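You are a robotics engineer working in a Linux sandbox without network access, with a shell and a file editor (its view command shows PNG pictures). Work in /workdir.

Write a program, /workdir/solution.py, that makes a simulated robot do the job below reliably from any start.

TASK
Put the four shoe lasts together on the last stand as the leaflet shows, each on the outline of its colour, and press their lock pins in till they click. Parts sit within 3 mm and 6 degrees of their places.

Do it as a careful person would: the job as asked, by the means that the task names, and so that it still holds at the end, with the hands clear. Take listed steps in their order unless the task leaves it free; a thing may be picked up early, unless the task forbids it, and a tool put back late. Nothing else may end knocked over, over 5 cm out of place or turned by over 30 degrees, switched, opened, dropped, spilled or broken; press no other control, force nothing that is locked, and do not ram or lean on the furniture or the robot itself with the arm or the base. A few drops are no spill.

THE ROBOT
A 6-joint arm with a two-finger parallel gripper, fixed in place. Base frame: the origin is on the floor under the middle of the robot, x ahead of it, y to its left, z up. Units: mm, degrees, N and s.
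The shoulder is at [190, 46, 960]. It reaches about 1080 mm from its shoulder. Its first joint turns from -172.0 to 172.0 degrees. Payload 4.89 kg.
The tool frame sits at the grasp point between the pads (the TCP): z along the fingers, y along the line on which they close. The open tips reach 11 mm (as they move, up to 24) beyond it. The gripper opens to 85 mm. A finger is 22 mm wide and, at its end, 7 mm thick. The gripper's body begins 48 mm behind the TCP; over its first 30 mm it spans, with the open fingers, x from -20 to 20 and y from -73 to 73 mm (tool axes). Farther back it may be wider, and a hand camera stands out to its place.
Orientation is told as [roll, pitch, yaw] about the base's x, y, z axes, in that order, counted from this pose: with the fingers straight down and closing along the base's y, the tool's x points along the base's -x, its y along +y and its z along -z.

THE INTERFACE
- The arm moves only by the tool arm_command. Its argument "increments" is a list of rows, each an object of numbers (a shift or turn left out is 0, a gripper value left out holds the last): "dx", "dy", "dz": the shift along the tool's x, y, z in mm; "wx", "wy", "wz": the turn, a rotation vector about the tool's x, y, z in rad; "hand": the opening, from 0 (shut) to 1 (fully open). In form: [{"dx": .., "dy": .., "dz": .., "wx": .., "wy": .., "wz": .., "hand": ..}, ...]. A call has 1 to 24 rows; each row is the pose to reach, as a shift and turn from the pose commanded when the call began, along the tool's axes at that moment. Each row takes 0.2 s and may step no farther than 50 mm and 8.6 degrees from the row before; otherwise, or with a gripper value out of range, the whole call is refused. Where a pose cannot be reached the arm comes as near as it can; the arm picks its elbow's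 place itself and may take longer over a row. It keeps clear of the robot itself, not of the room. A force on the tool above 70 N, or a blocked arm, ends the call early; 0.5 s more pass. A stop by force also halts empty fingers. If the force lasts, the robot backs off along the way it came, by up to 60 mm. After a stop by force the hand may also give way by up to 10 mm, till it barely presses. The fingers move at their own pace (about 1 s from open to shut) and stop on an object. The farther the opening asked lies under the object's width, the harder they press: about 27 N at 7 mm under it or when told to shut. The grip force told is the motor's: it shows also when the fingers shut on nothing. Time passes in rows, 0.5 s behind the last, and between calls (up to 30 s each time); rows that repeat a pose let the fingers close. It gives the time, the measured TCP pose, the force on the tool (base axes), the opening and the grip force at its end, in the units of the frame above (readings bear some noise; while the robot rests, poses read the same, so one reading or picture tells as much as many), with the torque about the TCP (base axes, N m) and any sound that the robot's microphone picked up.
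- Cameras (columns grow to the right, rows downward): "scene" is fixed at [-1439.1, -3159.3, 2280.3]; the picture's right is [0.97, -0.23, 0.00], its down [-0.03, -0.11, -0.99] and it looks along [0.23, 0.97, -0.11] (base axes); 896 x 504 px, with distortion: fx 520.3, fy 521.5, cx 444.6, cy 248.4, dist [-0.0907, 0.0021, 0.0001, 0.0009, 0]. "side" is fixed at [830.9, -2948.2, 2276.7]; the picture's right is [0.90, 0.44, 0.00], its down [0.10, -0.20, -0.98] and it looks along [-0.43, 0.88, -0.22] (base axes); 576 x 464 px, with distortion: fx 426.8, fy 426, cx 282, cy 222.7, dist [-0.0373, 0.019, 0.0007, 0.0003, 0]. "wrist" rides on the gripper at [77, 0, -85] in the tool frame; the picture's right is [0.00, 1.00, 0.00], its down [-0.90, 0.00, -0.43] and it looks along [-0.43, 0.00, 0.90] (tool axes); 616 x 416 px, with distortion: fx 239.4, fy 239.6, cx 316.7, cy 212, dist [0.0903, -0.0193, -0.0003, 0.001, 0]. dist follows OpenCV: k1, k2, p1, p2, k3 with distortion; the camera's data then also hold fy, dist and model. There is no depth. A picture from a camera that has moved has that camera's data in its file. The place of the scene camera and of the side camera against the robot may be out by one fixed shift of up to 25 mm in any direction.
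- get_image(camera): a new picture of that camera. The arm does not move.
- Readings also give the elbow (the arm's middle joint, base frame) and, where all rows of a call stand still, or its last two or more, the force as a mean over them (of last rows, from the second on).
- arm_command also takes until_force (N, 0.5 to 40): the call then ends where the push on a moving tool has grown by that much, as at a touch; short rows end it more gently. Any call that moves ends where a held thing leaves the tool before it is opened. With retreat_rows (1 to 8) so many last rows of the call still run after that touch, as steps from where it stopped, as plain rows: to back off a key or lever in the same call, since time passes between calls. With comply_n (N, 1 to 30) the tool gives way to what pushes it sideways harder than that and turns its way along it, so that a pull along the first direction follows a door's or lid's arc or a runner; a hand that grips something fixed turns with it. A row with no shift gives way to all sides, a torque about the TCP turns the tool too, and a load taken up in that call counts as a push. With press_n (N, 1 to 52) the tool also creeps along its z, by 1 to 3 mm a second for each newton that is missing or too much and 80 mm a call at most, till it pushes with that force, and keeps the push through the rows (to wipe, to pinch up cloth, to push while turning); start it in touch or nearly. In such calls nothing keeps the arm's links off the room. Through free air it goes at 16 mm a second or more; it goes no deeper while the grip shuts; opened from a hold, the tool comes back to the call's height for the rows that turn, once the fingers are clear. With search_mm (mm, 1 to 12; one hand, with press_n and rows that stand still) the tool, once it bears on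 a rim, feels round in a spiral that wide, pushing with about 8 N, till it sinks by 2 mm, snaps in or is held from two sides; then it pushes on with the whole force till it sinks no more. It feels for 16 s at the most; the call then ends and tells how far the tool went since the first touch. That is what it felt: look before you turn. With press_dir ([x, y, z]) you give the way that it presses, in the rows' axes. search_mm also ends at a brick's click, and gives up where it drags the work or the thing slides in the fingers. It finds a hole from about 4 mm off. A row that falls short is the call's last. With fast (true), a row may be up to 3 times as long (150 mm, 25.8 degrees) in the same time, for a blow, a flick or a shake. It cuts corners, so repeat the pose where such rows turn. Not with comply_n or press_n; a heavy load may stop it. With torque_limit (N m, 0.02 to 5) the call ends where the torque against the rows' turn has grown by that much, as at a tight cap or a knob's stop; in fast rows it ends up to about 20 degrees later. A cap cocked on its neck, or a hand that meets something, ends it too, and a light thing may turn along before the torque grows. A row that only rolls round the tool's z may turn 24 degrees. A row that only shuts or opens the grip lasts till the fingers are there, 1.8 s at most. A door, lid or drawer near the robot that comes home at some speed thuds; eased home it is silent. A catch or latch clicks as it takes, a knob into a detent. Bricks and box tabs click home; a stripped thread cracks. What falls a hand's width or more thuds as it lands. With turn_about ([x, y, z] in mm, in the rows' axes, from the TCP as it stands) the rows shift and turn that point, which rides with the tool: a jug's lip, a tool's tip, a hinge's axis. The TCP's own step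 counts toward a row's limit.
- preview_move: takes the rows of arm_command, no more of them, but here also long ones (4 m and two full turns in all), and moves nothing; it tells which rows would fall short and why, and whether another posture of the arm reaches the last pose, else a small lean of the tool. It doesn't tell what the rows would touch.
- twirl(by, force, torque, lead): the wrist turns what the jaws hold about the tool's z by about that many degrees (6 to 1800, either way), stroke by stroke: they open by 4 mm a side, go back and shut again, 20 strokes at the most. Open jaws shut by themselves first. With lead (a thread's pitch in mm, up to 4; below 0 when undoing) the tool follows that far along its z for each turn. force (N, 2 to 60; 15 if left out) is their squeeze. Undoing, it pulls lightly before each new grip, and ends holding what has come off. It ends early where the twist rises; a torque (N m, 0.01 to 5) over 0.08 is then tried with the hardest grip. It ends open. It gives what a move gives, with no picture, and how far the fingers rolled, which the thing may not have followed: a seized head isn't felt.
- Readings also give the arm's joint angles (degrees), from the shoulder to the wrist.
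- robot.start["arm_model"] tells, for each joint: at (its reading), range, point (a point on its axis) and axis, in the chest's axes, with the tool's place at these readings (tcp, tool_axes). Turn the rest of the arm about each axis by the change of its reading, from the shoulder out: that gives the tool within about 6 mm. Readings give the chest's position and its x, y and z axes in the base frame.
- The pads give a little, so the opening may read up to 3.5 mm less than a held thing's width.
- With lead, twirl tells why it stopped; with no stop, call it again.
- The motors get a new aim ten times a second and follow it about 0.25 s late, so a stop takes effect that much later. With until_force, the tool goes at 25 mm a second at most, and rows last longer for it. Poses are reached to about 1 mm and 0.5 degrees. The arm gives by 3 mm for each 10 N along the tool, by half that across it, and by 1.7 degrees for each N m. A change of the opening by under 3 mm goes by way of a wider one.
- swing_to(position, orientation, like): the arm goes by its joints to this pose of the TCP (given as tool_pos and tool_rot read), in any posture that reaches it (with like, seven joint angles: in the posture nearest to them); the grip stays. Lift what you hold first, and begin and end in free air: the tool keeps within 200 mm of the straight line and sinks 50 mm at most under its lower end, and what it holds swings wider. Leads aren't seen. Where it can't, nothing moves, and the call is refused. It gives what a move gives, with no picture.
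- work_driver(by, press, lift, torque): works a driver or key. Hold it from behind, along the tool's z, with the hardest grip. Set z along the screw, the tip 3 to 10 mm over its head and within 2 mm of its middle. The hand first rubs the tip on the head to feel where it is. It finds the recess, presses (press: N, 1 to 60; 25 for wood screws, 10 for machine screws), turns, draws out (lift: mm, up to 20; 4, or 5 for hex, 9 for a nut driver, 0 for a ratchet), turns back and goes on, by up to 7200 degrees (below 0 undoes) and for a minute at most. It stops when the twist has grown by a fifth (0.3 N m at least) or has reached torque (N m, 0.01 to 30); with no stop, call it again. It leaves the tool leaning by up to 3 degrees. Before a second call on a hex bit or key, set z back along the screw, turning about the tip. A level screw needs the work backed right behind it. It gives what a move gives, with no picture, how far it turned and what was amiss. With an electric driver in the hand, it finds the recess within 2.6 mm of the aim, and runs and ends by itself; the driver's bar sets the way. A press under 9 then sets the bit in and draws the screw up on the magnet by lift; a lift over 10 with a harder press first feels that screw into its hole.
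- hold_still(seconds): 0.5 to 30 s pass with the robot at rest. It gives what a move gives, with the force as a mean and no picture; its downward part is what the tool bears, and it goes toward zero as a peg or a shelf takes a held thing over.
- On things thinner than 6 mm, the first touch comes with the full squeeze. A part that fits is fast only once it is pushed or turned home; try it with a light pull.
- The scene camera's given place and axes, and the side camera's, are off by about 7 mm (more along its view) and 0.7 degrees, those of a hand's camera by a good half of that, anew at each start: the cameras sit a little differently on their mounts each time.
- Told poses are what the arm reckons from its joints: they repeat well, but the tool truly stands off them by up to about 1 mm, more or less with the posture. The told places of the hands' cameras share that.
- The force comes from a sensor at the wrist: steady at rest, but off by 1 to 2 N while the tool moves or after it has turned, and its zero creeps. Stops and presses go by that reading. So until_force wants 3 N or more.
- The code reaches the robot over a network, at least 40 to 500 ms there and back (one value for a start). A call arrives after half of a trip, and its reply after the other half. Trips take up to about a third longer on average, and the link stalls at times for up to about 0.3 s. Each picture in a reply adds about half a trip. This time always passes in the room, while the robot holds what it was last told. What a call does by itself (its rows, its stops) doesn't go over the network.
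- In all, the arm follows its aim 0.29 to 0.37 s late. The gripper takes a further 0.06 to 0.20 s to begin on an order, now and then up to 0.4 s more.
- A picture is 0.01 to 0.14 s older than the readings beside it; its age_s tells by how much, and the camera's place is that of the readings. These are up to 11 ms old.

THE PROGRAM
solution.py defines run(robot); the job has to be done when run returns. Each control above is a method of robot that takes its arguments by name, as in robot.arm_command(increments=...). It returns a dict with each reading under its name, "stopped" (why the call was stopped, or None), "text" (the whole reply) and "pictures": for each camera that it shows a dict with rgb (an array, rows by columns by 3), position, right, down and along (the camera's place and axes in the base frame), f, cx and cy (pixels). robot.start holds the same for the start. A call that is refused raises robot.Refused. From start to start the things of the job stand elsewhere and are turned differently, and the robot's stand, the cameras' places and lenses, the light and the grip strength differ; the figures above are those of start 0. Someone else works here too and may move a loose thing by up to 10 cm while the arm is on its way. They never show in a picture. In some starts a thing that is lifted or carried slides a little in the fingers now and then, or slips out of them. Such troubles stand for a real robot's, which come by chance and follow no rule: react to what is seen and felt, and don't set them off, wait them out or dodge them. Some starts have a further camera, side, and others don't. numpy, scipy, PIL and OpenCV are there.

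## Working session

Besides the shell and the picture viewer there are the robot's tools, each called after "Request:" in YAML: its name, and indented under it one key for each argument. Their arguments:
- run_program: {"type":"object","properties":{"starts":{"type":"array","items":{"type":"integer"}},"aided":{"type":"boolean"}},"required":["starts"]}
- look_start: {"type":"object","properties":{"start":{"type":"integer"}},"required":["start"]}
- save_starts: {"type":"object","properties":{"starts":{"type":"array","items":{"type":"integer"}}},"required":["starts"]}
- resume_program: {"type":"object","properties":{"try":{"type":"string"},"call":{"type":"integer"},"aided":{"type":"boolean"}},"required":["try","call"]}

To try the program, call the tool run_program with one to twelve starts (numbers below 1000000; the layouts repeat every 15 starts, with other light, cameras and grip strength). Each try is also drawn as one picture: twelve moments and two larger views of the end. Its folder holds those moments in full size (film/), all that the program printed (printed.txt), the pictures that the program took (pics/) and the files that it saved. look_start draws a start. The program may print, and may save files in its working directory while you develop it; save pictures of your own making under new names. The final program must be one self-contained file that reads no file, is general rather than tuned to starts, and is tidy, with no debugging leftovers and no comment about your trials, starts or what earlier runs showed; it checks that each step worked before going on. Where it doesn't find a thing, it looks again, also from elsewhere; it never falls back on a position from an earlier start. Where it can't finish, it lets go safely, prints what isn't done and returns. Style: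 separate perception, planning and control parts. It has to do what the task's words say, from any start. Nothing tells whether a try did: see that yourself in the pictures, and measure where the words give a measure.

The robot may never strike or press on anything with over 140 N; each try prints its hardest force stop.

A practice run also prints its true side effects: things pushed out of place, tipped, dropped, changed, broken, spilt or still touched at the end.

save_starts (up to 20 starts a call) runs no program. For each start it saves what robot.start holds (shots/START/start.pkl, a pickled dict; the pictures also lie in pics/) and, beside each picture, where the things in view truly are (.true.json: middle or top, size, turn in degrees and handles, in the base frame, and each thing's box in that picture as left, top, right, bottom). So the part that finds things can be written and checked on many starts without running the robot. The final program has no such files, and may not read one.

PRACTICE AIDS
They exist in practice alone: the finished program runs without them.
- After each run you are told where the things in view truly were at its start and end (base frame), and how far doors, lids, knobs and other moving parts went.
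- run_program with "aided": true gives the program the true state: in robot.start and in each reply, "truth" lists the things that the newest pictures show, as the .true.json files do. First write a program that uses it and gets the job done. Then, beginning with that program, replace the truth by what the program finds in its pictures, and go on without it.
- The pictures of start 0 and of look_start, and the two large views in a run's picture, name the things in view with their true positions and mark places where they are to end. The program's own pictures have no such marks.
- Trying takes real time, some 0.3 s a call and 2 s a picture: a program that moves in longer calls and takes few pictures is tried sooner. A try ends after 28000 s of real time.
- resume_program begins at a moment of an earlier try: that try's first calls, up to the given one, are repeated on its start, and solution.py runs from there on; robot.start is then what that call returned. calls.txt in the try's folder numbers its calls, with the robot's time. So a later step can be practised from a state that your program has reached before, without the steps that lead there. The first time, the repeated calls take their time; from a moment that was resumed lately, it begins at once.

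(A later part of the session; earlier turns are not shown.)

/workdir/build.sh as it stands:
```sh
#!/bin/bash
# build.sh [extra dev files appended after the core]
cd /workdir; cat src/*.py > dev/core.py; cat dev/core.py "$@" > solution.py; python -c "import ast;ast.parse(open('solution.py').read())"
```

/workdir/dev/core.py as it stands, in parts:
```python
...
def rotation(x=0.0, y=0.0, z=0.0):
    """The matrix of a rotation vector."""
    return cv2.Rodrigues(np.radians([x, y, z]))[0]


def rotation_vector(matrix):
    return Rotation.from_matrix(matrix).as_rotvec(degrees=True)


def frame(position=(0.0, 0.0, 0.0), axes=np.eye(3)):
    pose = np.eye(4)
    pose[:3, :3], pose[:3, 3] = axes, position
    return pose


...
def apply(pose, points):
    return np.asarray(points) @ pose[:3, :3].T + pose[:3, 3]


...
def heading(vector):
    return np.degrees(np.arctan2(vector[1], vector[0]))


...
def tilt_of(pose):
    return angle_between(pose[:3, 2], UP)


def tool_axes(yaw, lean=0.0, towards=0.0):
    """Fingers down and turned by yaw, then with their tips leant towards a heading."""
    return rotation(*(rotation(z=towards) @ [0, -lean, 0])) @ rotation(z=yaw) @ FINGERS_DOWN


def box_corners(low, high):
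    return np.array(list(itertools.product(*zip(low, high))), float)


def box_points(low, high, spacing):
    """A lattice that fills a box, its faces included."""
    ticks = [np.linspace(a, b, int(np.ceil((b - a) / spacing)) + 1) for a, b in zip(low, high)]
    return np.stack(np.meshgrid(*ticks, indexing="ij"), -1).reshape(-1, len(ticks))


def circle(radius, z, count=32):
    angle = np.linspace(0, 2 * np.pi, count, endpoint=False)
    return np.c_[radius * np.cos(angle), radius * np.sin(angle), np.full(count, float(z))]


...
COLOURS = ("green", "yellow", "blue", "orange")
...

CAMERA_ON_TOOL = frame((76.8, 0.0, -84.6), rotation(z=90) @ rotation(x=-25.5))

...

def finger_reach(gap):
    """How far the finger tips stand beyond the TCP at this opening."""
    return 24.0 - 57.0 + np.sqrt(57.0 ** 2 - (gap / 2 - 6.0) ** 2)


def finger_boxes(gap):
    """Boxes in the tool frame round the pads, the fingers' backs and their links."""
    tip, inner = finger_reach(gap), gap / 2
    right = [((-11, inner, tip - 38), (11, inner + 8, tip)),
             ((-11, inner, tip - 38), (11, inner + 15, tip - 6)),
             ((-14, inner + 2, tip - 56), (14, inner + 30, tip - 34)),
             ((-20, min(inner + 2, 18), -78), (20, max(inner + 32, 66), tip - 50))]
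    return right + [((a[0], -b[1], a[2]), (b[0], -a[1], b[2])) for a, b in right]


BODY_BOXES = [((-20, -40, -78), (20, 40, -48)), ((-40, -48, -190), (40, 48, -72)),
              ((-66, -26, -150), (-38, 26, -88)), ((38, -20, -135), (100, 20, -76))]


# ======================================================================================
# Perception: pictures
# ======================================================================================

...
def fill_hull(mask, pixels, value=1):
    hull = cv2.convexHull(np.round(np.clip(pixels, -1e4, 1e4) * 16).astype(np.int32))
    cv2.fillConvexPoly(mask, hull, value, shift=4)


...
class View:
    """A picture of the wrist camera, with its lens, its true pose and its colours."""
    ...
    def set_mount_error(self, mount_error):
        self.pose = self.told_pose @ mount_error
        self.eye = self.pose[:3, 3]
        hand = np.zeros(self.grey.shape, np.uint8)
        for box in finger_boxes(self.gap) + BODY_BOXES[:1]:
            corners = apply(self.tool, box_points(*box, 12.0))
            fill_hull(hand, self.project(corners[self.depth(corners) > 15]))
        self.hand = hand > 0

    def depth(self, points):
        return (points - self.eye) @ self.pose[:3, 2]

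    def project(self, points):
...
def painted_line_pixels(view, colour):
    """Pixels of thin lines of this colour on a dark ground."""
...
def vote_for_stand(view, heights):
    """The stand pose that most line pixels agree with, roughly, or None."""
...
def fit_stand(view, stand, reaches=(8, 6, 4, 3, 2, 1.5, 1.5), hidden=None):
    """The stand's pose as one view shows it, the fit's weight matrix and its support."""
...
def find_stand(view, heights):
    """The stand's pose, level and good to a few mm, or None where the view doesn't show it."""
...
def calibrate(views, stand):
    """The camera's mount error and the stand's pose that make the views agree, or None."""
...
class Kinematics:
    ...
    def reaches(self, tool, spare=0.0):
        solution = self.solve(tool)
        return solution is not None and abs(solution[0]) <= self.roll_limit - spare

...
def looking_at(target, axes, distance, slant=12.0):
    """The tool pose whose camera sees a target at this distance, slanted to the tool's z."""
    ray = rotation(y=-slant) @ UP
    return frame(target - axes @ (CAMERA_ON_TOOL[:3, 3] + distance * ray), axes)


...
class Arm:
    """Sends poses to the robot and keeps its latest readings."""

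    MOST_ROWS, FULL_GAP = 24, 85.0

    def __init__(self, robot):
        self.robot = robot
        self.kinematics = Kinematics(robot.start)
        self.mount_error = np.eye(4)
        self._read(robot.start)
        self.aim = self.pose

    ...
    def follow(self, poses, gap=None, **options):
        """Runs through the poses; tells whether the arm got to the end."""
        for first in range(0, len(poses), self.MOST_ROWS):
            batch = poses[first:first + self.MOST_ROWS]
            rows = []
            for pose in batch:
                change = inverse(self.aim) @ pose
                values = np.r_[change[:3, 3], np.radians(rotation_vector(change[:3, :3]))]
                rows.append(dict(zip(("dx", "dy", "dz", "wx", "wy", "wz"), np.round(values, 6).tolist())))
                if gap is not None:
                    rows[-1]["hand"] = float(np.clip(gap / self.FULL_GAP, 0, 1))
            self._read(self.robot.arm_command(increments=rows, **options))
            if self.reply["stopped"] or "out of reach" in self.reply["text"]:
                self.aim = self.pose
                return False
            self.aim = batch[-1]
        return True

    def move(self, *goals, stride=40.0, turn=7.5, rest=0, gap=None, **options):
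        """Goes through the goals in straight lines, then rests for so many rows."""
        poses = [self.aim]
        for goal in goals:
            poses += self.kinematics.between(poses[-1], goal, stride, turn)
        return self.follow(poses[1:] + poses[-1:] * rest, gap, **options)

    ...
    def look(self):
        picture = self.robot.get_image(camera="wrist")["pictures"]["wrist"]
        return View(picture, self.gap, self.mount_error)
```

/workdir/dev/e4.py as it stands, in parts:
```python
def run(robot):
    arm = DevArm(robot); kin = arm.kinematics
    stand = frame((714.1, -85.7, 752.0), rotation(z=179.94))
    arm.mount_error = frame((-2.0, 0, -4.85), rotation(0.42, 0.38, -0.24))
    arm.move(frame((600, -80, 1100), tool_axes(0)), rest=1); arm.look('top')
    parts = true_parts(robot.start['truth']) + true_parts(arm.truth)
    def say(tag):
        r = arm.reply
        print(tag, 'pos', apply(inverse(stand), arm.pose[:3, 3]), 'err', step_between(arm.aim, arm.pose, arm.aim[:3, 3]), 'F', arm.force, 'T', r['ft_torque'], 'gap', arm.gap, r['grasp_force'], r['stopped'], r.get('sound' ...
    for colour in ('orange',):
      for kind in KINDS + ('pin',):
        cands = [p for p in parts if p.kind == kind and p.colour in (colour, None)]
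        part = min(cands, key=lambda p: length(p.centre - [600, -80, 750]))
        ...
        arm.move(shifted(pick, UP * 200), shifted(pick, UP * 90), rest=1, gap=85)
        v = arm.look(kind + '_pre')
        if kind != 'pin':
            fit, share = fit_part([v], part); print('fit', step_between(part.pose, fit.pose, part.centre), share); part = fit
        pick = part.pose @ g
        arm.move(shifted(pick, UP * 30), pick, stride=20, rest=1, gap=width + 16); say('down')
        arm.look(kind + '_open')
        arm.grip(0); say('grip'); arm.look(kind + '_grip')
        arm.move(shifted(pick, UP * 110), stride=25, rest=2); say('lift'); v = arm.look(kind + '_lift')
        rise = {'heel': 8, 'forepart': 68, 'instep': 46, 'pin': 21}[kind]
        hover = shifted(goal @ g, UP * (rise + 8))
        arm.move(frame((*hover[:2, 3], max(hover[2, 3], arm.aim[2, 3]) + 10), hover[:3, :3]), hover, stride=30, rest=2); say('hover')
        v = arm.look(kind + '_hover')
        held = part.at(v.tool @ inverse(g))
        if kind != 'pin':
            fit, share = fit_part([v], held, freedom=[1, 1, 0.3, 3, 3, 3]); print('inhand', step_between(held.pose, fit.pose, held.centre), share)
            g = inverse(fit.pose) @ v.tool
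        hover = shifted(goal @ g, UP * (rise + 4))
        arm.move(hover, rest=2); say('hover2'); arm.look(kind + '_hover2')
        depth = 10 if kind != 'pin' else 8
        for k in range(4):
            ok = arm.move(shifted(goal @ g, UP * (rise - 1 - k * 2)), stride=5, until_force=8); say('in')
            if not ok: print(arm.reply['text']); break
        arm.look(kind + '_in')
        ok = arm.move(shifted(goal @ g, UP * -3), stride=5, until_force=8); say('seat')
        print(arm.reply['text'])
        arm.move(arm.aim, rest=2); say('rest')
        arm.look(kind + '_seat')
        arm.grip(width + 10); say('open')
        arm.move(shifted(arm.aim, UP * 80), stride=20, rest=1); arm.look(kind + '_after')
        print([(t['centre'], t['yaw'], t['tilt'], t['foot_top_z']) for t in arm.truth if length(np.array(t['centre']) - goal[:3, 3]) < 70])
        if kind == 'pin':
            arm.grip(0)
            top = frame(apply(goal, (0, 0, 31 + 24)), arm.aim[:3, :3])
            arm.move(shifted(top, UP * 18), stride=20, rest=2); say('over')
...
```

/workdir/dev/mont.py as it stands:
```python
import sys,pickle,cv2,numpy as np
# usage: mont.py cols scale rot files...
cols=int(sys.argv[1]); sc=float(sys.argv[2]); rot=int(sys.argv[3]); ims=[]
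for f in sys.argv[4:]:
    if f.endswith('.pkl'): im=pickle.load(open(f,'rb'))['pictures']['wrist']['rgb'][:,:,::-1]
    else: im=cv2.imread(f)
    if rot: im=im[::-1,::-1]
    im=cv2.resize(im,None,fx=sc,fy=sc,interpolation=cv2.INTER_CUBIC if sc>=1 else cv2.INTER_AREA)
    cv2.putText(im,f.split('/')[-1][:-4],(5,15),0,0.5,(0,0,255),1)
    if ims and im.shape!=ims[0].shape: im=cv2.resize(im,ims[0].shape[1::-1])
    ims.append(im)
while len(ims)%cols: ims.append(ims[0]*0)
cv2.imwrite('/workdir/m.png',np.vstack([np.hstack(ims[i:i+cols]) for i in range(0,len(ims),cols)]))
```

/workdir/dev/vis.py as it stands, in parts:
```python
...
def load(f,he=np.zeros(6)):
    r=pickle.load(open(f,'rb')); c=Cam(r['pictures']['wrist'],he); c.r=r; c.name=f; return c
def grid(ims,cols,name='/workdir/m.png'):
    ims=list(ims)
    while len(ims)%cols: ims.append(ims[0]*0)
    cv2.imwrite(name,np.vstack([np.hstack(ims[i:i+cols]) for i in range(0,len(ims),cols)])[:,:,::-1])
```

```bash
cd /workdir && grep -v '^press' runs/006_start12/printed.txt | cut -c1-260 | head -120; python dev/mont.py 4 0.75 0 runs/006_start12/00[1-6]*.pkl runs/006_start12/01[0-4]*.pkl runs/006_start12/019*.pkl runs/006_start12/02[0-3]*.pkl
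```

```text
fit [ 0.37 -0.51 -0.   -0.   -0.    0.79] 1.0
down pos [204.8  289.11  54.2 ] err [-0.19  0.25  0.23  0.09 -0.04 -0.19] F [ 0.9 -0.4  0.2] T [0.02, 0.14, 0.05] gap 58.4 0.0 None None t 9.1
grip pos [204.7  289.21  54.5 ] err [-0.09  0.15  0.53  0.09 -0.04 -0.19] F [ 0.83 -0.41  0.21] T [0.01, 0.14, 0.04] gap 42.4 23.8 None None t 12.2
lift pos [205.   289.21 161.9 ] err [ 0. -0.  0.  0.  0.  0.] F [ 0.22 -0.01  0.75] T [0.02, 0.14, 0.04] gap 0.0 18.4 stopped in row 7: the held thing left the tool; the commanded pose is now the measured one None t 15.1
hover pos [-21.64 131.98  81.8 ] err [ 0.57  0.02 -0.17 -0.1  -0.1   0.26] F [ 3.56 -0.47 -0.99] T [-0.08, 0.41, 0.12] gap 0.0 18.9 None None t 19.9
inhand [ 0.03  0.56 -0.02  2.37  0.51  1.2 ] 0.015789473684210527
hover2 pos [-20.84 131.38  78.  ] err [ 0.1  -0.21 -0.    0.07 -0.08 -0.03] F [ 3.4  -0.68 -0.64] T [-0.04, 0.44, 0.11] gap 0.0 19.0 None None t 22.3
in pos [-20.94 131.28  72.8 ] err [ 0.2  -0.11 -0.2   0.07 -0.08 -0.03] F [ 0.1  0.1 -0.1] T [-0.02, 0.02, 0.0] gap 0.0 18.6 None None t 24.3
in pos [-20.84 131.18  70.7 ] err [ 0.1  -0.01 -0.3   0.07 -0.08 -0.03] F [0.2 0.  0.1] T [0.0, 0.04, 0.01] gap 0.0 18.9 None None t 25.7
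in pos [-20.74 131.38  68.8 ] err [-0.   -0.21 -0.2   0.07 -0.08 -0.03] F [0.1 0.8 0.4] T [-0.12, 0.02, 0.02] gap 0.0 18.4 None None t 26.9
in pos [-20.94 131.48  66.9 ] err [ 0.2  -0.31 -0.1   0.07 -0.08 -0.03] F [-0.5 -0.5 -0.4] T [0.08, -0.08, -0.02] gap 0.0 18.7 None None t 28.3
seat pos [-20.74 131.38  62.9 ] err [-0.   -0.21 -0.1   0.07 -0.08 -0.03] F [ 0.2 -0.4  0.2] T [0.07, 0.03, 0.01] gap 0.0 18.9 None None t 30.3
t: 30.3
tool_pos: [734.7, -217.1, 814.9]
tool_rot: [0.6, -2.3, -91.3]
contact_force: [0.2, -0.4, 0.2]
ft_torque: [0.07, 0.03, 0.01]
finger_gap: 0.0
grasp_force: 18.9
joint angles: [-28.1, 40.2, 0.0, 85.9, 127.6, 91.8, 63.2]
elbow: [305.0, -122.9, 1284.9]
joints allow a turn about the tool's z of: [110.0, -230.0]
chest position: [-0.1, 0.1, 959.9]
chest axes: [[1.0, 0.0, 0.0], [0.0, 1.0, 0.0], [0.0, 0.0, 1.0]]
rest pos [-20.74 131.38  62.9 ] err [-0.   -0.21 -0.1   0.07 -0.08 -0.03] F [ 0.29 -0.32  0.18] T [0.03, 0.06, 0.0] gap 0.0 18.1 None None t 32.0
open pos [-20.74 131.38  62.9 ] err [-0.   -0.21 -0.1   0.07 -0.08 -0.03] F [ 0.34 -0.56  0.17] T [0.06, 0.08, 0.0] gap 52.0 0.1 None None t 34.8
[]
fit [-0.51 -1.53 -0.   -0.    0.01 -0.46] 0.9567099567099567
down pos [ 183.74 -224.51    8.6 ] err [ 0.5   0.18 -1.23  0.02 -0.31  0.26] F [-2.9  0.1  0.8] T [0.16, -0.37, -0.12] gap 70.8 0.0 None None t 47.0
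grip pos [ 183.64 -224.41    8.9 ] err [ 0.6   0.08 -0.93  0.02 -0.31 -0.04] F [-3.14  0.48  2.32] T [0.06, -0.38, -0.1] gap 54.4 23.6 None None t 50.2
lift pos [ 184.23 -224.21  117.6 ] err [ 0.  0. -0.  0.  0.  0.] F [-3.81  0.74  1.17] T [0.09, -0.35, -0.11] gap 0.0 17.4 stopped in row 7: the held thing left the tool; the commanded pose is now the measured one None t 53.5
hover pos [ 44.96 132.25  97.4 ] err [-0.72 -0.25 -0.44 -0.1   0.1  -0.04] F [ 1.64 -0.01 -0.35] T [-0.11, 0.16, 0.04] gap 0.0 17.3 None None t 62.0
inhand [-0.44 -0.1   0.01  0.13 -0.27  0.19] 0.0
hover2 pos [ 43.76 131.45  93.6 ] err [-0.02  0.44 -0.2   0.03 -0.17  0.15] F [ 1.33  0.45 -0.36] T [-0.16, 0.22, 0.04] gap 0.0 17.1 None None t 64.4
in pos [ 43.86 131.45  88.4 ] err [-0.12  0.44 -0.4   0.03 -0.17  0.15] F [-0.3 -0.1  0. ] T [0.02, -0.05, 0.01] gap 0.0 17.0 None None t 66.5
in pos [ 43.76 131.45  86.5 ] err [-0.02  0.44 -0.3   0.03 -0.17  0.15] F [ 0.1 -0.1  0.1] T [0.02, 0.01, 0.01] gap 0.0 16.9 None None t 67.9
in pos [ 43.66 131.55  84.4 ] err [ 0.08  0.34 -0.4   0.03 -0.17  0.15] F [ 0.1  0.5 -0.3] T [-0.05, 0.01, 0.01] gap 0.0 16.9 None None t 69.3
in pos [ 43.66 131.55  82.5 ] err [ 0.08  0.34 -0.3   0.03 -0.17  0.15] F [ 0.1 -0.3  0. ] T [0.02, 0.03, 0.0] gap 0.0 17.0 None None t 70.5
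seat pos [ 44.16 131.55  23.4 ] err [0. 0. 0. 0. 0. 0.] F [0.1 0.1 0.4] T [-0.02, -0.07, -0.01] gap 0.0 17.3 stopped in row 13: the force on the tool changed by as much as was asked; the commanded pose now lies on the row's line, as far along as the tool got N
t: 75.1
tool_pos: [669.8, -217.2, 775.4]
tool_rot: [0.1, -0.1, 179.9]
contact_force: [0.1, 0.1, 0.4]
ft_torque: [-0.02, -0.07, -0.01]
finger_gap: 0.0
grasp_force: 17.3
joint angles: [-31.5, 37.5, 0.0, 98.0, 135.5, 90.1, 148.6]
elbow: [283.9, -129.0, 1297.1]
joints allow a turn about the tool's z of: [20.0, -320.0]
chest position: [-0.1, 0.1, 959.9]
chest axes: [[1.0, 0.0, 0.0], [0.0, 1.0, 0.0], [0.0, 0.0, 1.0]]
stopped in row 13: the force on the tool changed by as much as was asked; the commanded pose now lies on the row's line, as far along as the tool got
rest pos [ 44.16 131.55  23.4 ] err [-0.  0.  0. -0.  0. -0.] F [-0.01  0.03 -0.28] T [0.03, -0.01, -0.01] gap 0.0 17.3 None None t 76.8
open pos [ 44.16 131.65  23.  ] err [-0.  -0.1 -0.4 -0.   0.  -0. ] F [-0.27  0.17 -0.38] T [-0.03, -0.05, 0.01] gap 65.2 0.0 None None t 79.8
[]
fit [-0.13  0.05 -0.   -0.    0.    0.15] 0.9835164835164835
down pos [  9.84 442.21  11.5 ] err [-0.72 -0.09 -0.01 -0.14  0.28 -0.25] F [0.1 0.1 0. ] T [0.01, -0.01, 0.0] gap 61.2 0.0 None None t 90.7
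grip pos [  9.84 442.31  11.6 ] err [-0.72 -0.19  0.09 -0.21  0.22 -0.25] F [-0.13 -0.23  0.22] T [0.07, -0.02, -0.01] gap 43.6 23.1 None None t 93.8
lift pos [  9.74 442.31 121.2 ] err [-0.62 -0.19 -0.31 -0.14  0.28 -0.25] F [-1.13  0.79 -0.84] T [-0.06, -0.15, -0.04] gap 43.6 23.2 None None t 97.0
hover pos [ 20.36 132.42  99.5 ] err [ 0.64 -0.42 -0.02 -0.   -0.1  -0.24] F [-4.83  0.38  0.34] T [0.12, -0.73, -0.16] gap 43.6 23.2 None None t 103.5
inhand [-0.95 -0.16  0.15  0.02  0.67  0.05] 0.7136563876651982
hover2 pos [ 20.46 132.42  95.3 ] err [-0.3  -0.59 -0.07 -0.08  0.07 -0.19] F [-4.66  0.48  0.39] T [0.16, -0.63, -0.16] gap 43.6 23.7 None None t 105.8
in pos [ 20.36 132.42  90.  ] err [-0.2  -0.59 -0.37 -0.08  0.07 -0.19] F [ 0.5 -0.3 -0.5] T [0.05, 0.06, 0.0] gap 43.6 23.5 None None t 107.8
in pos [ 20.06 132.32  88.1 ] err [ 0.1  -0.49 -0.27 -0.08  0.07 -0.19] F [-0.3  0.5 -0.1] T [-0.08, -0.05, -0.01] gap 43.6 23.8 None None t 109.2
in pos [ 19.96 132.42  85.9 ] err [ 0.2  -0.59 -0.47 -0.08  0.07 -0.19] F [-0.1 -0.1 -0.5] T [0.01, 0.0, 0.0] gap 43.6 23.3 None None t 110.4
in pos [ 20.16 132.52  84.2 ] err [-0.   -0.69 -0.17 -0.08  0.17 -0.19] F [ 0.  -0.3 -0.4] T [0.03, 0.02, 0.01] gap 43.6 23.5 None None t 111.8
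seat pos [ 19.86 132.22  42.5 ] err [ 0.3  -0.39  0.13 -0.08  0.07 -0.19] F [-0.1  0.2  0.3] T [-0.02, -0.01, 0.0] gap 40.8 1.0 None None t 115.4
t: 115.4
tool_pos: [694.1, -217.9, 794.5]
tool_rot: [-0.1, -0.6, -0.3]
contact_force: [-0.1, 0.2, 0.3]
ft_torque: [-0.02, -0.01, 0.0]
finger_gap: 40.8
grasp_force: 1.0
joint angles: [-30.6, 37.9, 0.0, 93.7, 132.1, 89.8, -30.3]
elbow: [288.0, -127.1, 1295.0]
joints allow a turn about the tool's z of: [200.0, -140.0]
chest position: [-0.1, 0.1, 959.9]
chest axes: [[1.0, 0.0, 0.0], [0.0, 1.0, 0.0], [0.0, 0.0, 1.0]]
rest pos [ 19.86 132.22  42.5 ] err [ 0.3  -0.39  0.13 -0.08  0.07 -0.19] F [-0.19  0.1   0.22] T [0.0, 0.0, 0.01] gap 33.6 23.9 None None t 117.1
open pos [ 19.86 132.22  42.5 ] err [ 0.3  -0.39  0.13 -0.08  0.07 -0.19] F [-0.07  0.02  0.17] T [0.01, -0.01, 0.01] gap 55.6 0.0 None None t 119.5
[([680.0, -218.0, 775.0], 180.0, 0, [752.0, 798.0])]
down pos [138.31 185.64  33.6 ] err [-0.4  -0.2  -0.03  0.19 -0.07 -0.2 ] F [ 4.  -0.4 -1.7] T [-0.14, 0.52, 0.15] gap 41.2 0.1 None None t 135.2
grip pos [138.31 185.64  33.8 ] err [-0.4  -0.2   0.17  0.09 -0.04 -0.2 ] F [ 4.28 -0.67 -1.71] T [-0.15, 0.57, 0.15] gap 24.4 23.8 None None t 137.7
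lift pos [137.91 185.34 143.9 ] err [ 0.    0.1   0.27  0.19 -0.07 -0.2 ] F [ 3.89  0.18 -2.41] T [-0.23, 0.49, 0.13] gap 24.4 24.0 None None t 141.0
hover pos [-17.24 132.48 121.2 ] err [ 0.54 -0.48 -0.43 -0.1   0.   -0.34] F [-0.03 -0.05 -0.97] T [0.02, -0.05, -0.03] gap 24.4 24.0 None None t 150.1
hover2 pos [-17.04 132.48 117.3 ] err [ 0.34 -0.48 -0.33 -0.1   0.   -0.34] F [-0.22 -0.36 -0.83] T [0.07, -0.09, -0.01] gap 24.4 24.1 None None t 152.4
in pos [-17.24 132.38 112.8 ] err [ 0.54 -0.38  0.17 -0.1   0.   -0.34] F [ 0.3  0.2 -0.6] T [-0.05, 0.04, 0.01] gap 24.4 23.8 None None t 154.5
in pos [-17.34 132.48 110.4 ] err [ 0.64 -0.48 -0.23 -0.1   0.   -0.34] F [ 0.5  0.5 -0.4] T [-0.07, 0.08, -0.04] gap 24.4 24.2 None None t 155.9
in pos [-17.44 132.38 108.2 ] err [ 0.74 -0.38 -0.43 -0.1   0.   -0.34] F [-0.3 -0.7 -0.3] T [0.08, -0.04, 0.01] gap 24.4 24.1 None None t 157.2
in pos [-16.24 132.08 106.1 ] err [-0.46 -0.08 -0.53  0.    0.   -0.34] F [ 0.3  0.  -0.6] T [0.0, 0.03, -0.01] gap 24.4 24.2 None None t 158.6
seat pos [-16.74 132.08  89.7 ] err [ 0.04 -0.08  0.07 -0.1   0.   -0.34] F [ 0.2 -0.1 -0.8] T [0.01, 0.03, 0.0] gap 24.4 24.0 None None t 161.1
t: 161.1
tool_pos: [730.7, -217.8, 841.7]
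tool_rot: [-0.1, 0.0, -0.4]
contact_force: [0.2, -0.1, -0.8]
ft_torque: [0.01, 0.03, 0.0]
finger_gap: 24.4
grasp_force: 24.0
joint angles: [-28.9, 38.0, 0.0, 84.6, 122.6, 90.0, -28.5]
elbow: [292.9, -120.9, 1295.0]
joints allow a turn about the tool's z of: [200.0, -140.0]
chest position: [-0.1, 0.1, 959.9]
chest axes: [[1.0, 0.0, 0.0], [0.0, 1.0, 0.0], [0.0, 0.0, 1.0]]
rest pos [-16.74 132.08  89.7 ] err [ 0.04 -0.08  0.07 -0.1   0.   -0.34] F [ 0.59  0.1  -0.86] T [-0.02, 0.07, 0.02] gap 24.4 24.2 None None t 162.8
open pos [-16.74 132.08  89.7 ] err [ 0.04 -0.08  0.07 -0.1   0.   -0.34] F [ 0.54 -0.08 -0.53] T [0.06, 0.07, 0.0] gap 35.6 0.2 None None t 165.4
[([673.0, -218.0, 775.0], 180.0, 0, [752.0, 798.0])]
over pos [-16.84 132.08 120.  ] err [ 0.14 -0.08  0.   -0.1   0.   -0.34] F [ 0.94  0.16 -0.23] T [-0.05, 0.12, -0.01] gap 0.0 19.1 None None t 172.2
touch pos [-16.84 132.18  99.1 ] err [ 0.14 -0.18  0.1   0.    0.   -0.34] F [-0.9  0.2  0. ] T [-0.01, -0.13, 0.02] gap 0.0 19.3 None None t 174.7
```

View /workdir/m.png

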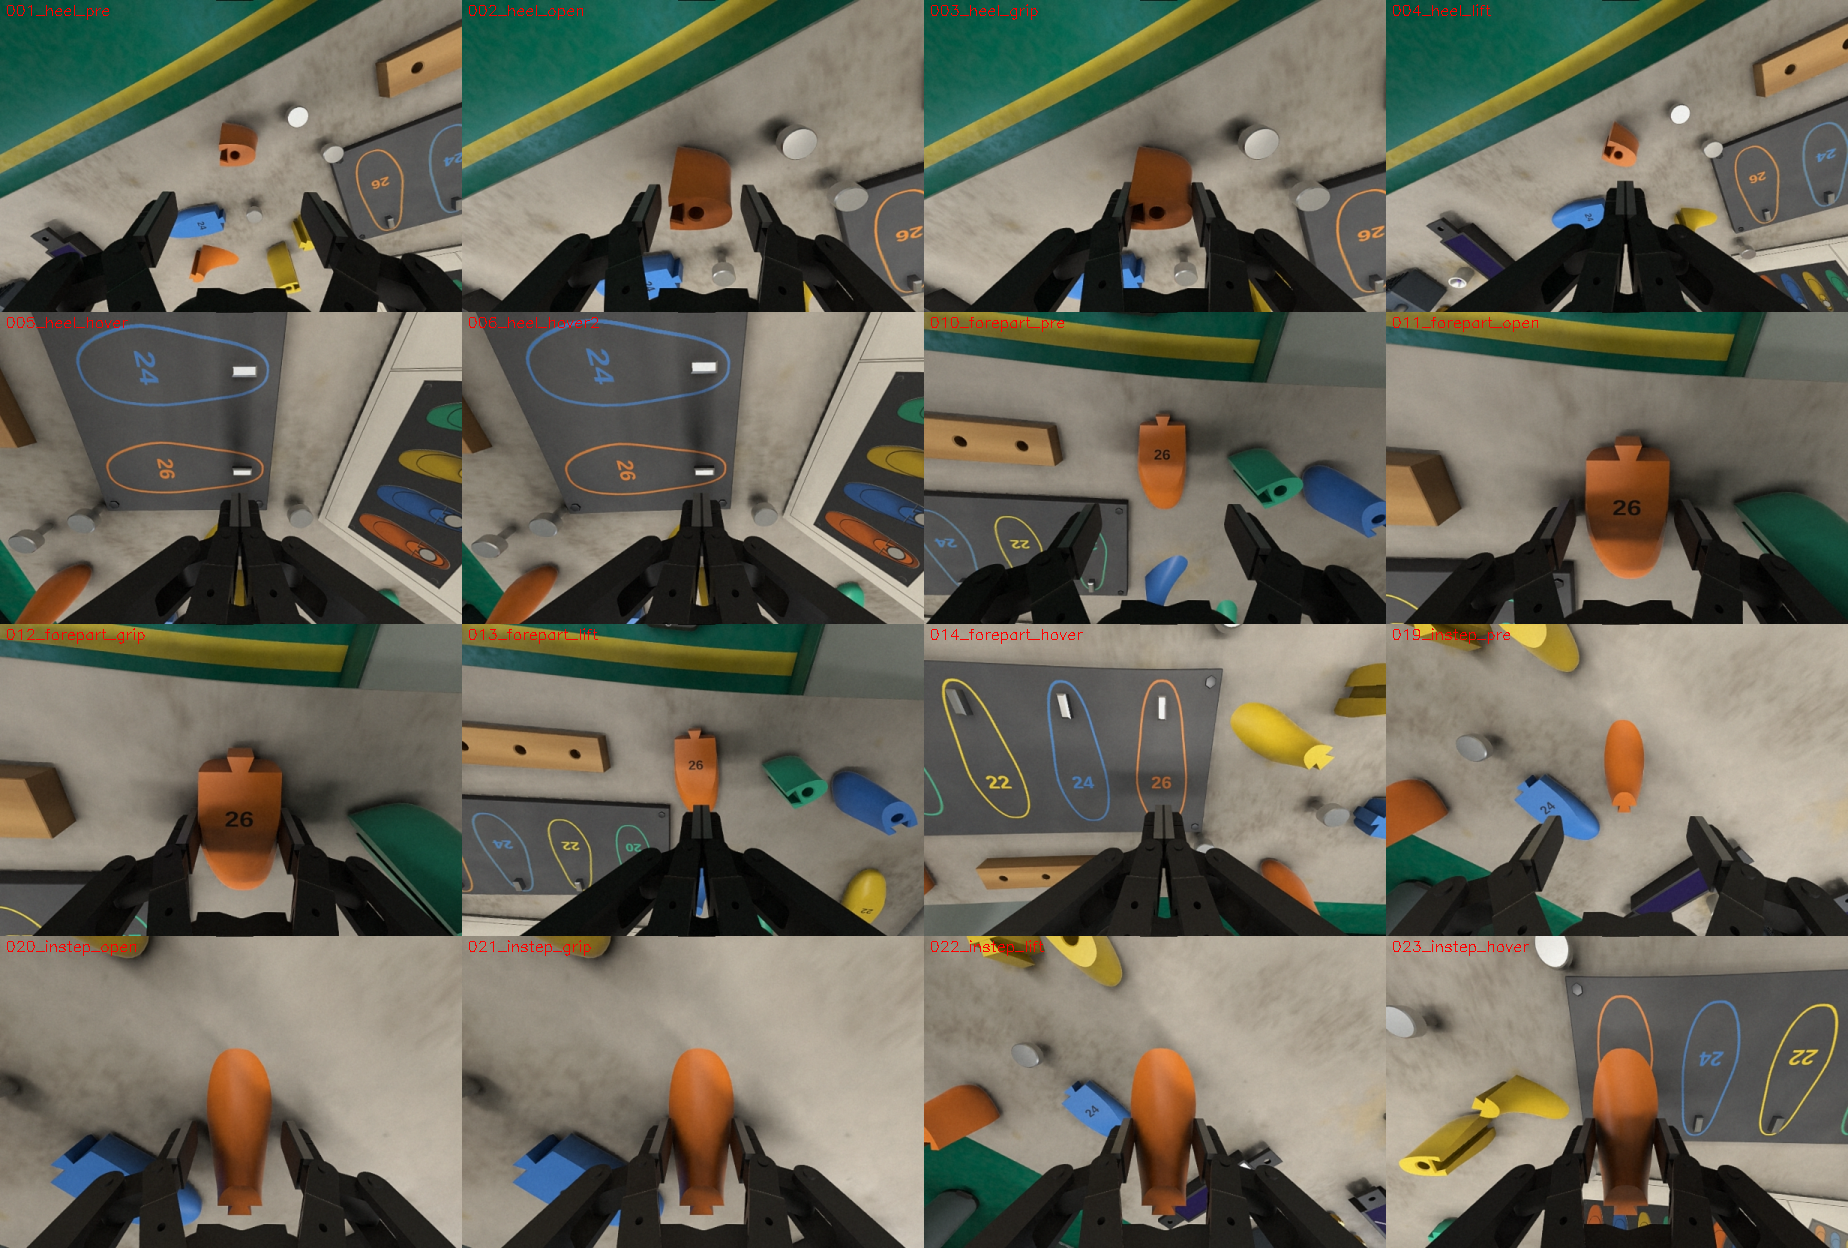

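```bash
cd /workdir && python - <<'E'
import re
s=open('src/20_models.py').read()
i=s.index('def finger_reach')
s=s[:i]+'''def finger_reach(gap):
    """How far the finger tips stand beyond the TCP at this opening."""
    return np.sqrt(57.5 ** 2 - (gap / 2 - 5.7) ** 2) - 33.1


def finger_solids(gap):
    """Corner points, in the tool frame, of the convex pads and links of both fingers."""
    tip, inner = finger_reach(gap), gap / 2
    driver = (rotation(z=46 * (1 - gap / FULL_GAP)) @ [31.5, -4.1, 0])[:2] + [30.6, -83.5]
    knuckle, outer, root, crank = (circle(6.5, 0, 8)[:, :2] + joint for joint in (
        (inner + 7.5, tip - 44.5), (inner + 25.5, tip - 51), (13.2, -77.5), driver))
    pad = np.array([(0, 0), (7, 0), (13, -20), (14, -38), (0, -38)]) + [inner, tip]
    plates = [(pad, 11), (np.vstack([knuckle, outer, [(inner + 13, tip - 27)]]), 9),
              (np.vstack([knuckle, root]), 19.5), (np.vstack([outer, crank]), 13.5)]
    return [np.array([(x, side * y, z) for y, z in plate for x in (-half, half)])
            for plate, half in plates for side in (-1, 1)]


PALM = np.vstack([box_corners((-22, -24, -66), (22, 24, -64)), box_corners((-37, -30, -84), (37, 30, -76))])
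BODY_BOXES = [((-20, -40, -78), (20, 40, -48)), ((-40, -48, -190), (40, 48, -72)),
              ((-66, -26, -150), (-38, 26, -88)), ((38, -20, -135), (100, 20, -76))]
'''
s=s.replace('CAMERA_ON_TOOL =','FULL_GAP = 85.0\nCAMERA_ON_TOOL =')
open('src/20_models.py','w').write(s)
s=open('src/30_view.py').read()
s=s.replace('''        for box in finger_boxes(self.gap) + BODY_BOXES[:1]:
            corners = apply(self.tool, box_points(*box, 12.0))
            fill_hull(hand, self.project(corners[self.depth(corners) > 15]))
''','''        for solid in finger_solids(self.gap) + [PALM]:
            corners = apply(self.tool, ((solid[:, None] + solid) / 2).reshape(-1, 3))
            fill_hull(hand, self.project(corners[self.depth(corners) > 15]))
''')
open('src/30_view.py','w').write(s)
s=open('src/70_arm.py').read()
s=s.replace('MOST_ROWS, FULL_GAP = 24, 85.0','MOST_ROWS = 24').replace('self.FULL_GAP','FULL_GAP')
open('src/70_arm.py','w').write(s)
E
./build.sh; cd dev; cat > t4.py <<'E'
from core import *
import pickle,glob
ims=[]
e=frame((-2.0, 0, -4.85), rotation(0.42, 0.38, -0.24))
for f in sorted(glob.glob('../runs/005_start12/hand*.pkl'))[:1]+['../runs/006_start12/'+n+'.pkl' for n in ('020_instep_open','004_heel_lift')]+glob.glob('../runs/006_start12/*pin_lift.pkl'):
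    r=pickle.load(open(f,'rb')); v=View(r['pictures']['wrist'],r['gap'],e); im=cv2.resize((255*(v.rgb/255.)**0.5).astype(np.uint8),None,fx=1.5,fy=1.5)
    for solid in finger_solids(v.gap)+[PALM]:
        c=apply(v.tool, ((solid[:, None] + solid) / 2).reshape(-1, 3)); px=v.project(c[v.depth(c)>15])
        cv2.polylines(im,[cv2.convexHull(((px+.5)*1.5-.5).round().astype(np.int32))],True,(255,0,255),1)
    ims.append(im)
from vis import grid; grid(ims,2)
E
python t4.py
```

```text
(no output)
```

View /workdir/m.png

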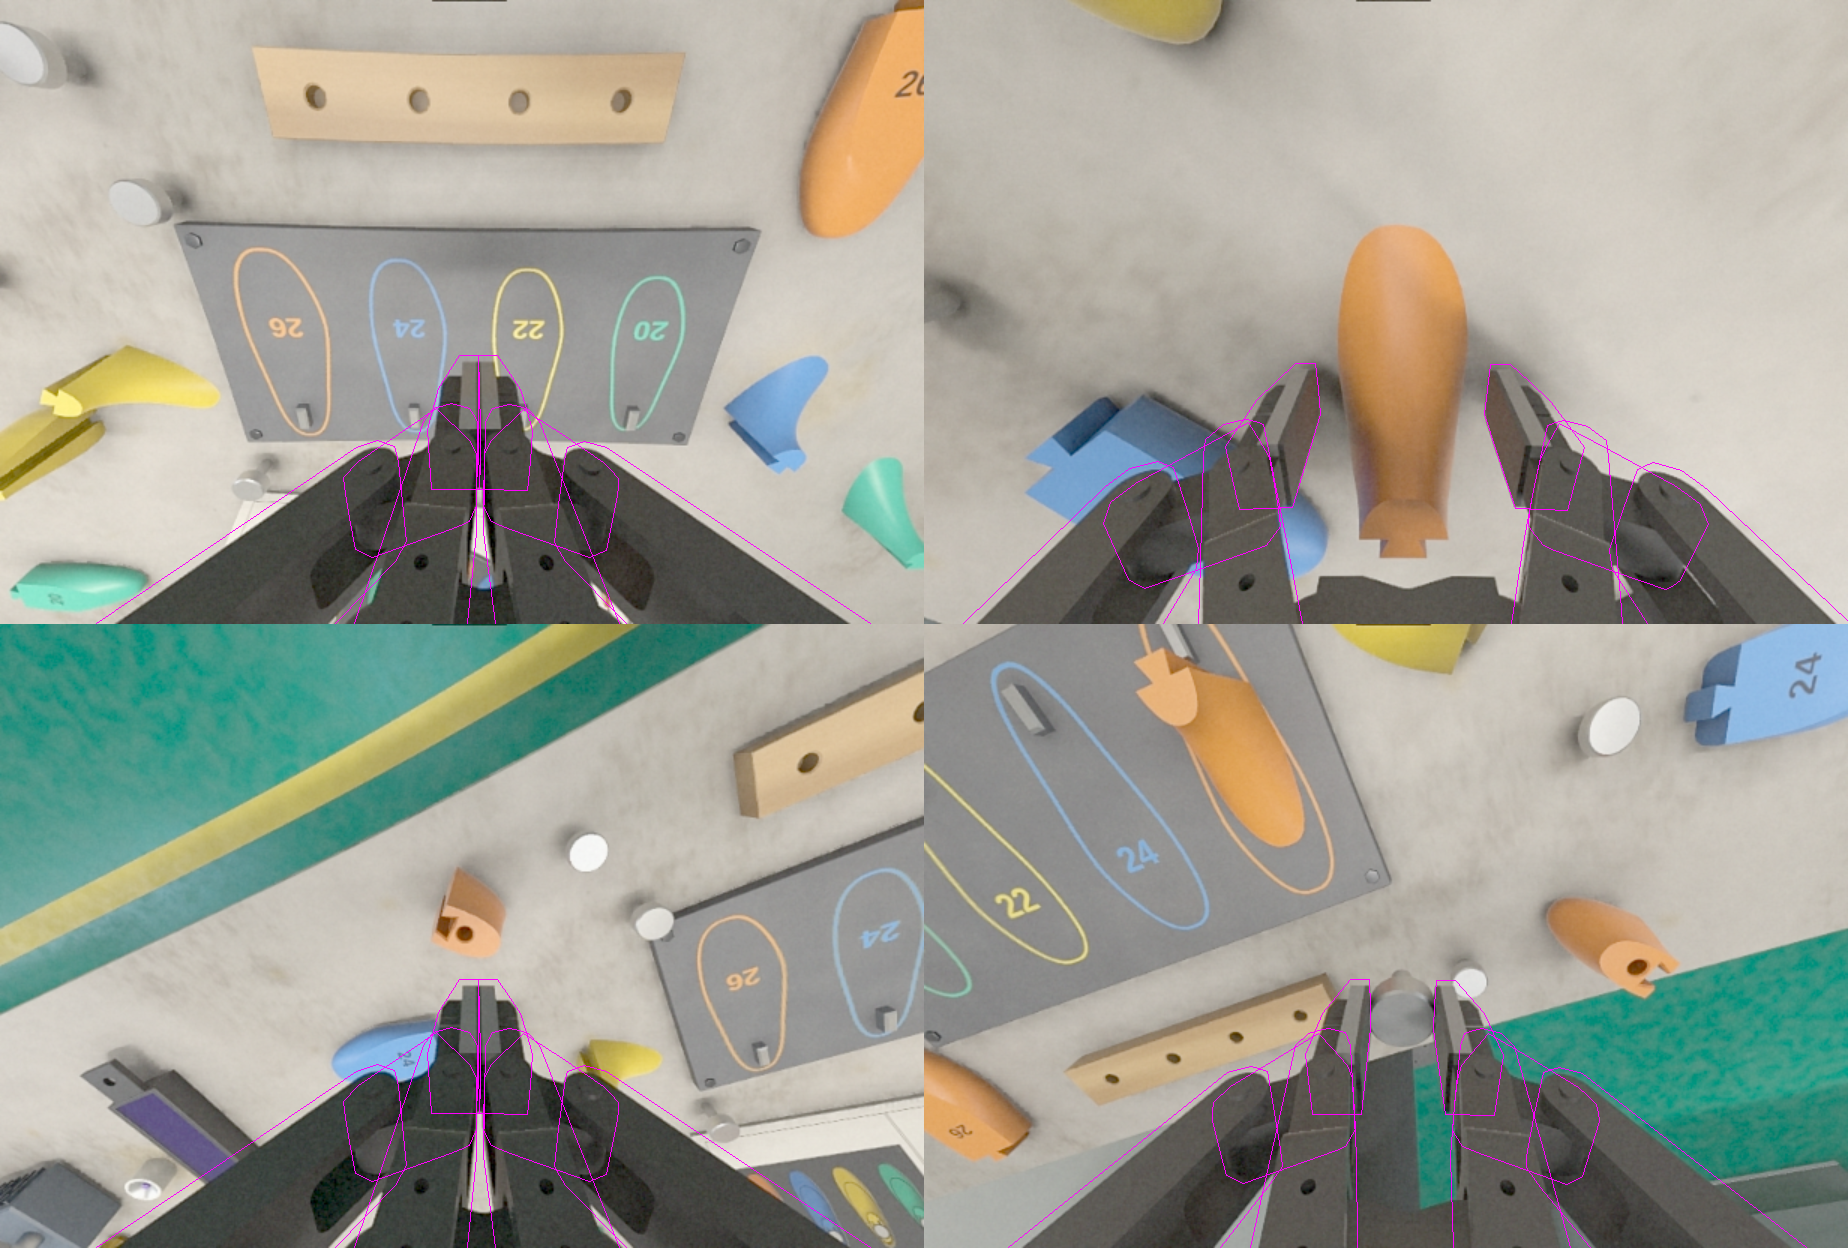

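```bash
cd /workdir && python - <<'E'
s=open('src/20_models.py').read()
s=s.replace("PALM = np.vstack([box_corners((-22, -24, -66), (22, 24, -64)), box_corners((-37, -30, -84), (37, 30, -76))])","PALM = box_corners((-31, -22, -80), (31, 22, -61))")
open('src/20_models.py','w').write(s)
E
./build.sh; cd dev; cat > t5.py <<'E'
from core import *
import pickle,glob,time
np.set_printoptions(precision=2,suppress=True,linewidth=170)
ims=[]
for i in range(15):
    s=pickle.load(open(f'../shots/{i}/start.pkl','rb')); v=View(s['pictures']['wrist'],85)
    g=vote_for_stand(v,np.arange(690,820,12)); im=v.rgb.copy()
    n=[]
    for c in COLOURS:
        px=painted_line_pixels(v,c).astype(int); im[px[:,1],px[:,0]]=(255,0,255); n.append(len(px))
    if g is not None:
        st,_,sup=fit_stand(v,g); print(i,s['tool_pos'],n,g[:3,3],heading(g[:3,0]),st[:3,3],round(heading(st[:3,0]),1),round(tilt_of(st),1),sup)
    else: print(i,s['tool_pos'],n,None)
    ims.append(im)
E
python t5.py
cat > /workdir/dev/cal.py <<'E'

def locate_stand(arm):
    kin = arm.kinematics
    if arm.aim[2, 3] < 1100: arm.move(frame((*arm.aim[:2, 3], 1100), arm.aim[:3, :3]))
    for bearing in (-12, -45, 20):
        spot = kin.base * [1, 1, 0] + rotation(z=bearing) @ [560, 0, 1060]
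        arm.move(frame(spot, tool_axes(bearing, 10, bearing)), rest=1, gap=85)
        view = arm.look('first')
        stand = find_stand(view, np.arange(690, 820, 12))
        if stand is not None: break
    print('first', bearing, stand[:3, 3], heading(stand[:3, 0]))
    facing = heading(-stand[:3, 0]); middle = apply(stand, (35, 0, 0)); views = [view]
    for yaw, lean, dist in ((0, -12, 300), (0, 28, 250), (80, 28, 280), (90, -5, 360), (-80, 28, 280), (-90, -5, 360), (-165, 0, 380)):
        pose = looking_at(middle, tool_axes(facing + yaw, lean, facing + yaw), dist)
        if not kin.reaches(pose): print('skip', yaw, lean); continue
        arm.move(pose, rest=1); views.append(arm.look('cal'))
    arm.mount_error, stand = calibrate(views, stand)
    print('mount', arm.mount_error[:3, 3], rotation_vector(arm.mount_error[:3, :3]), 'stand', stand[:3, 3], heading(stand[:3, 0]), np.degrees(stand[:2, 2]))
    pickle.dump((arm.mount_error, stand), open('cal.pk', 'wb'))
    return stand
E
cd /workdir; python - <<'E'
s=open('dev/e4.py').read()
s=s.replace('''    stand = frame((714.1, -85.7, 752.0), rotation(z=179.94))
    arm.mount_error = frame((-2.0, 0, -4.85), rotation(0.42, 0.38, -0.24))
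''','''    stand = locate_stand(arm)
''')
s=s.replace("""v = arm.look(kind + '_lift')
""","""v = arm.look(kind + '_lift')
        if arm.gap < 5: print('LOST', kind); continue
""")
s=s.replace("        print(arm.reply['text'])\n        arm.move(arm.aim","        arm.move(arm.aim").replace("r['stopped'], r.get","(r['stopped'] or '')[:50], r.get")
s+="    print('\\n' * 60)\n"
open('dev/e4.py','w').write(s)
E
./build.sh dev/aid.py dev/cal.py dev/e4.py
```

```text
0 [359.9, -439.3, 1072.6] [243, 167, 332, 36] [710.9 -75.6 762. ] -177.00000000000003 [710.43 -76.27 758.94] -179.1 0.4 131
1 [515.9, -291.1, 994.7] [584, 753, 586, 568] [ 570.9 -135.4  750. ] 180.0 [ 569.8  -137.31  748.3 ] -179.8 0.3 464
2 [429.9, -253.2, 1009.5] [0, 117, 276, 233] [ 765.3 -137.6  750. ] 180.0 [ 765.17 -134.62  747.52] 180.0 0.3 122
3 [472.4, -130.8, 1070.0] [259, 455, 420, 652] [ 582.9 -351.4  750. ] 135.0 [ 584.58 -355.13  746.78] 135.3 0.0 426
4 [419.2, 401.4, 1029.8] [0, 125, 182, 332] [771.4   5.4 738. ] 177.0 [769.52  11.84 739.81] 179.8 0.3 150
5 [320.5, -375.1, 1042.2] [0, 37, 278, 236] [ 751.5 -130.5  762. ] 180.0 [ 764.47 -127.03  752.77] -180.0 0.5 90
6 [368.7, 284.4, 992.9] [6, 0, 64, 168] [767.2 -79.5 750. ] 180.0 [764.8  -77.22 751.64] -179.8 0.2 75
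7 [379.1, -374.1, 1029.6] [41, 8, 161, 298] [ 762.6 -137.7  750. ] 180.0 [ 763.55 -139.39  749.43] -179.8 0.4 16
8 [595.4, -211.7, 1032.1] [332, 154, 626, 309] [762.3 -39.7 762. ] 180.0 [761.94 -38.09 754.27] -179.8 0.3 213
9 [478.6, -354.8, 1066.4] [287, 348, 209, 217] [758.3 -39.3 762. ] 180.0 [762.6  -31.73 753.57] -179.5 0.7 187
10 [239.3, -395.8, 1087.8] [0, 153, 332, 105] [ 693.1 -191.4  762. ] 180.0 [ 701.85 -188.22  754.12] -179.3 0.8 40
11 [560.2, 15.6, 1051.6] [203, 393, 124, 271] [ 823.9 -133.   738. ] 180.0 [ 816.84 -129.3   747.85] 179.7 0.5 180
12 [603.7, -13.2, 1061.3] [248, 360, 425, 450] [714.8 -89.3 750. ] 180.0 [718.32 -87.25 749.04] 179.6 0.4 253
13 [347.3, 271.7, 1009.6] [102, 1, 0, 2] None
14 [433.5, -85.5, 1001.0] [243, 360, 318, 83] [ 713.3 -137.8  750. ] 180.0 [ 718.4  -138.49  745.25] 179.9 0.4 246
```

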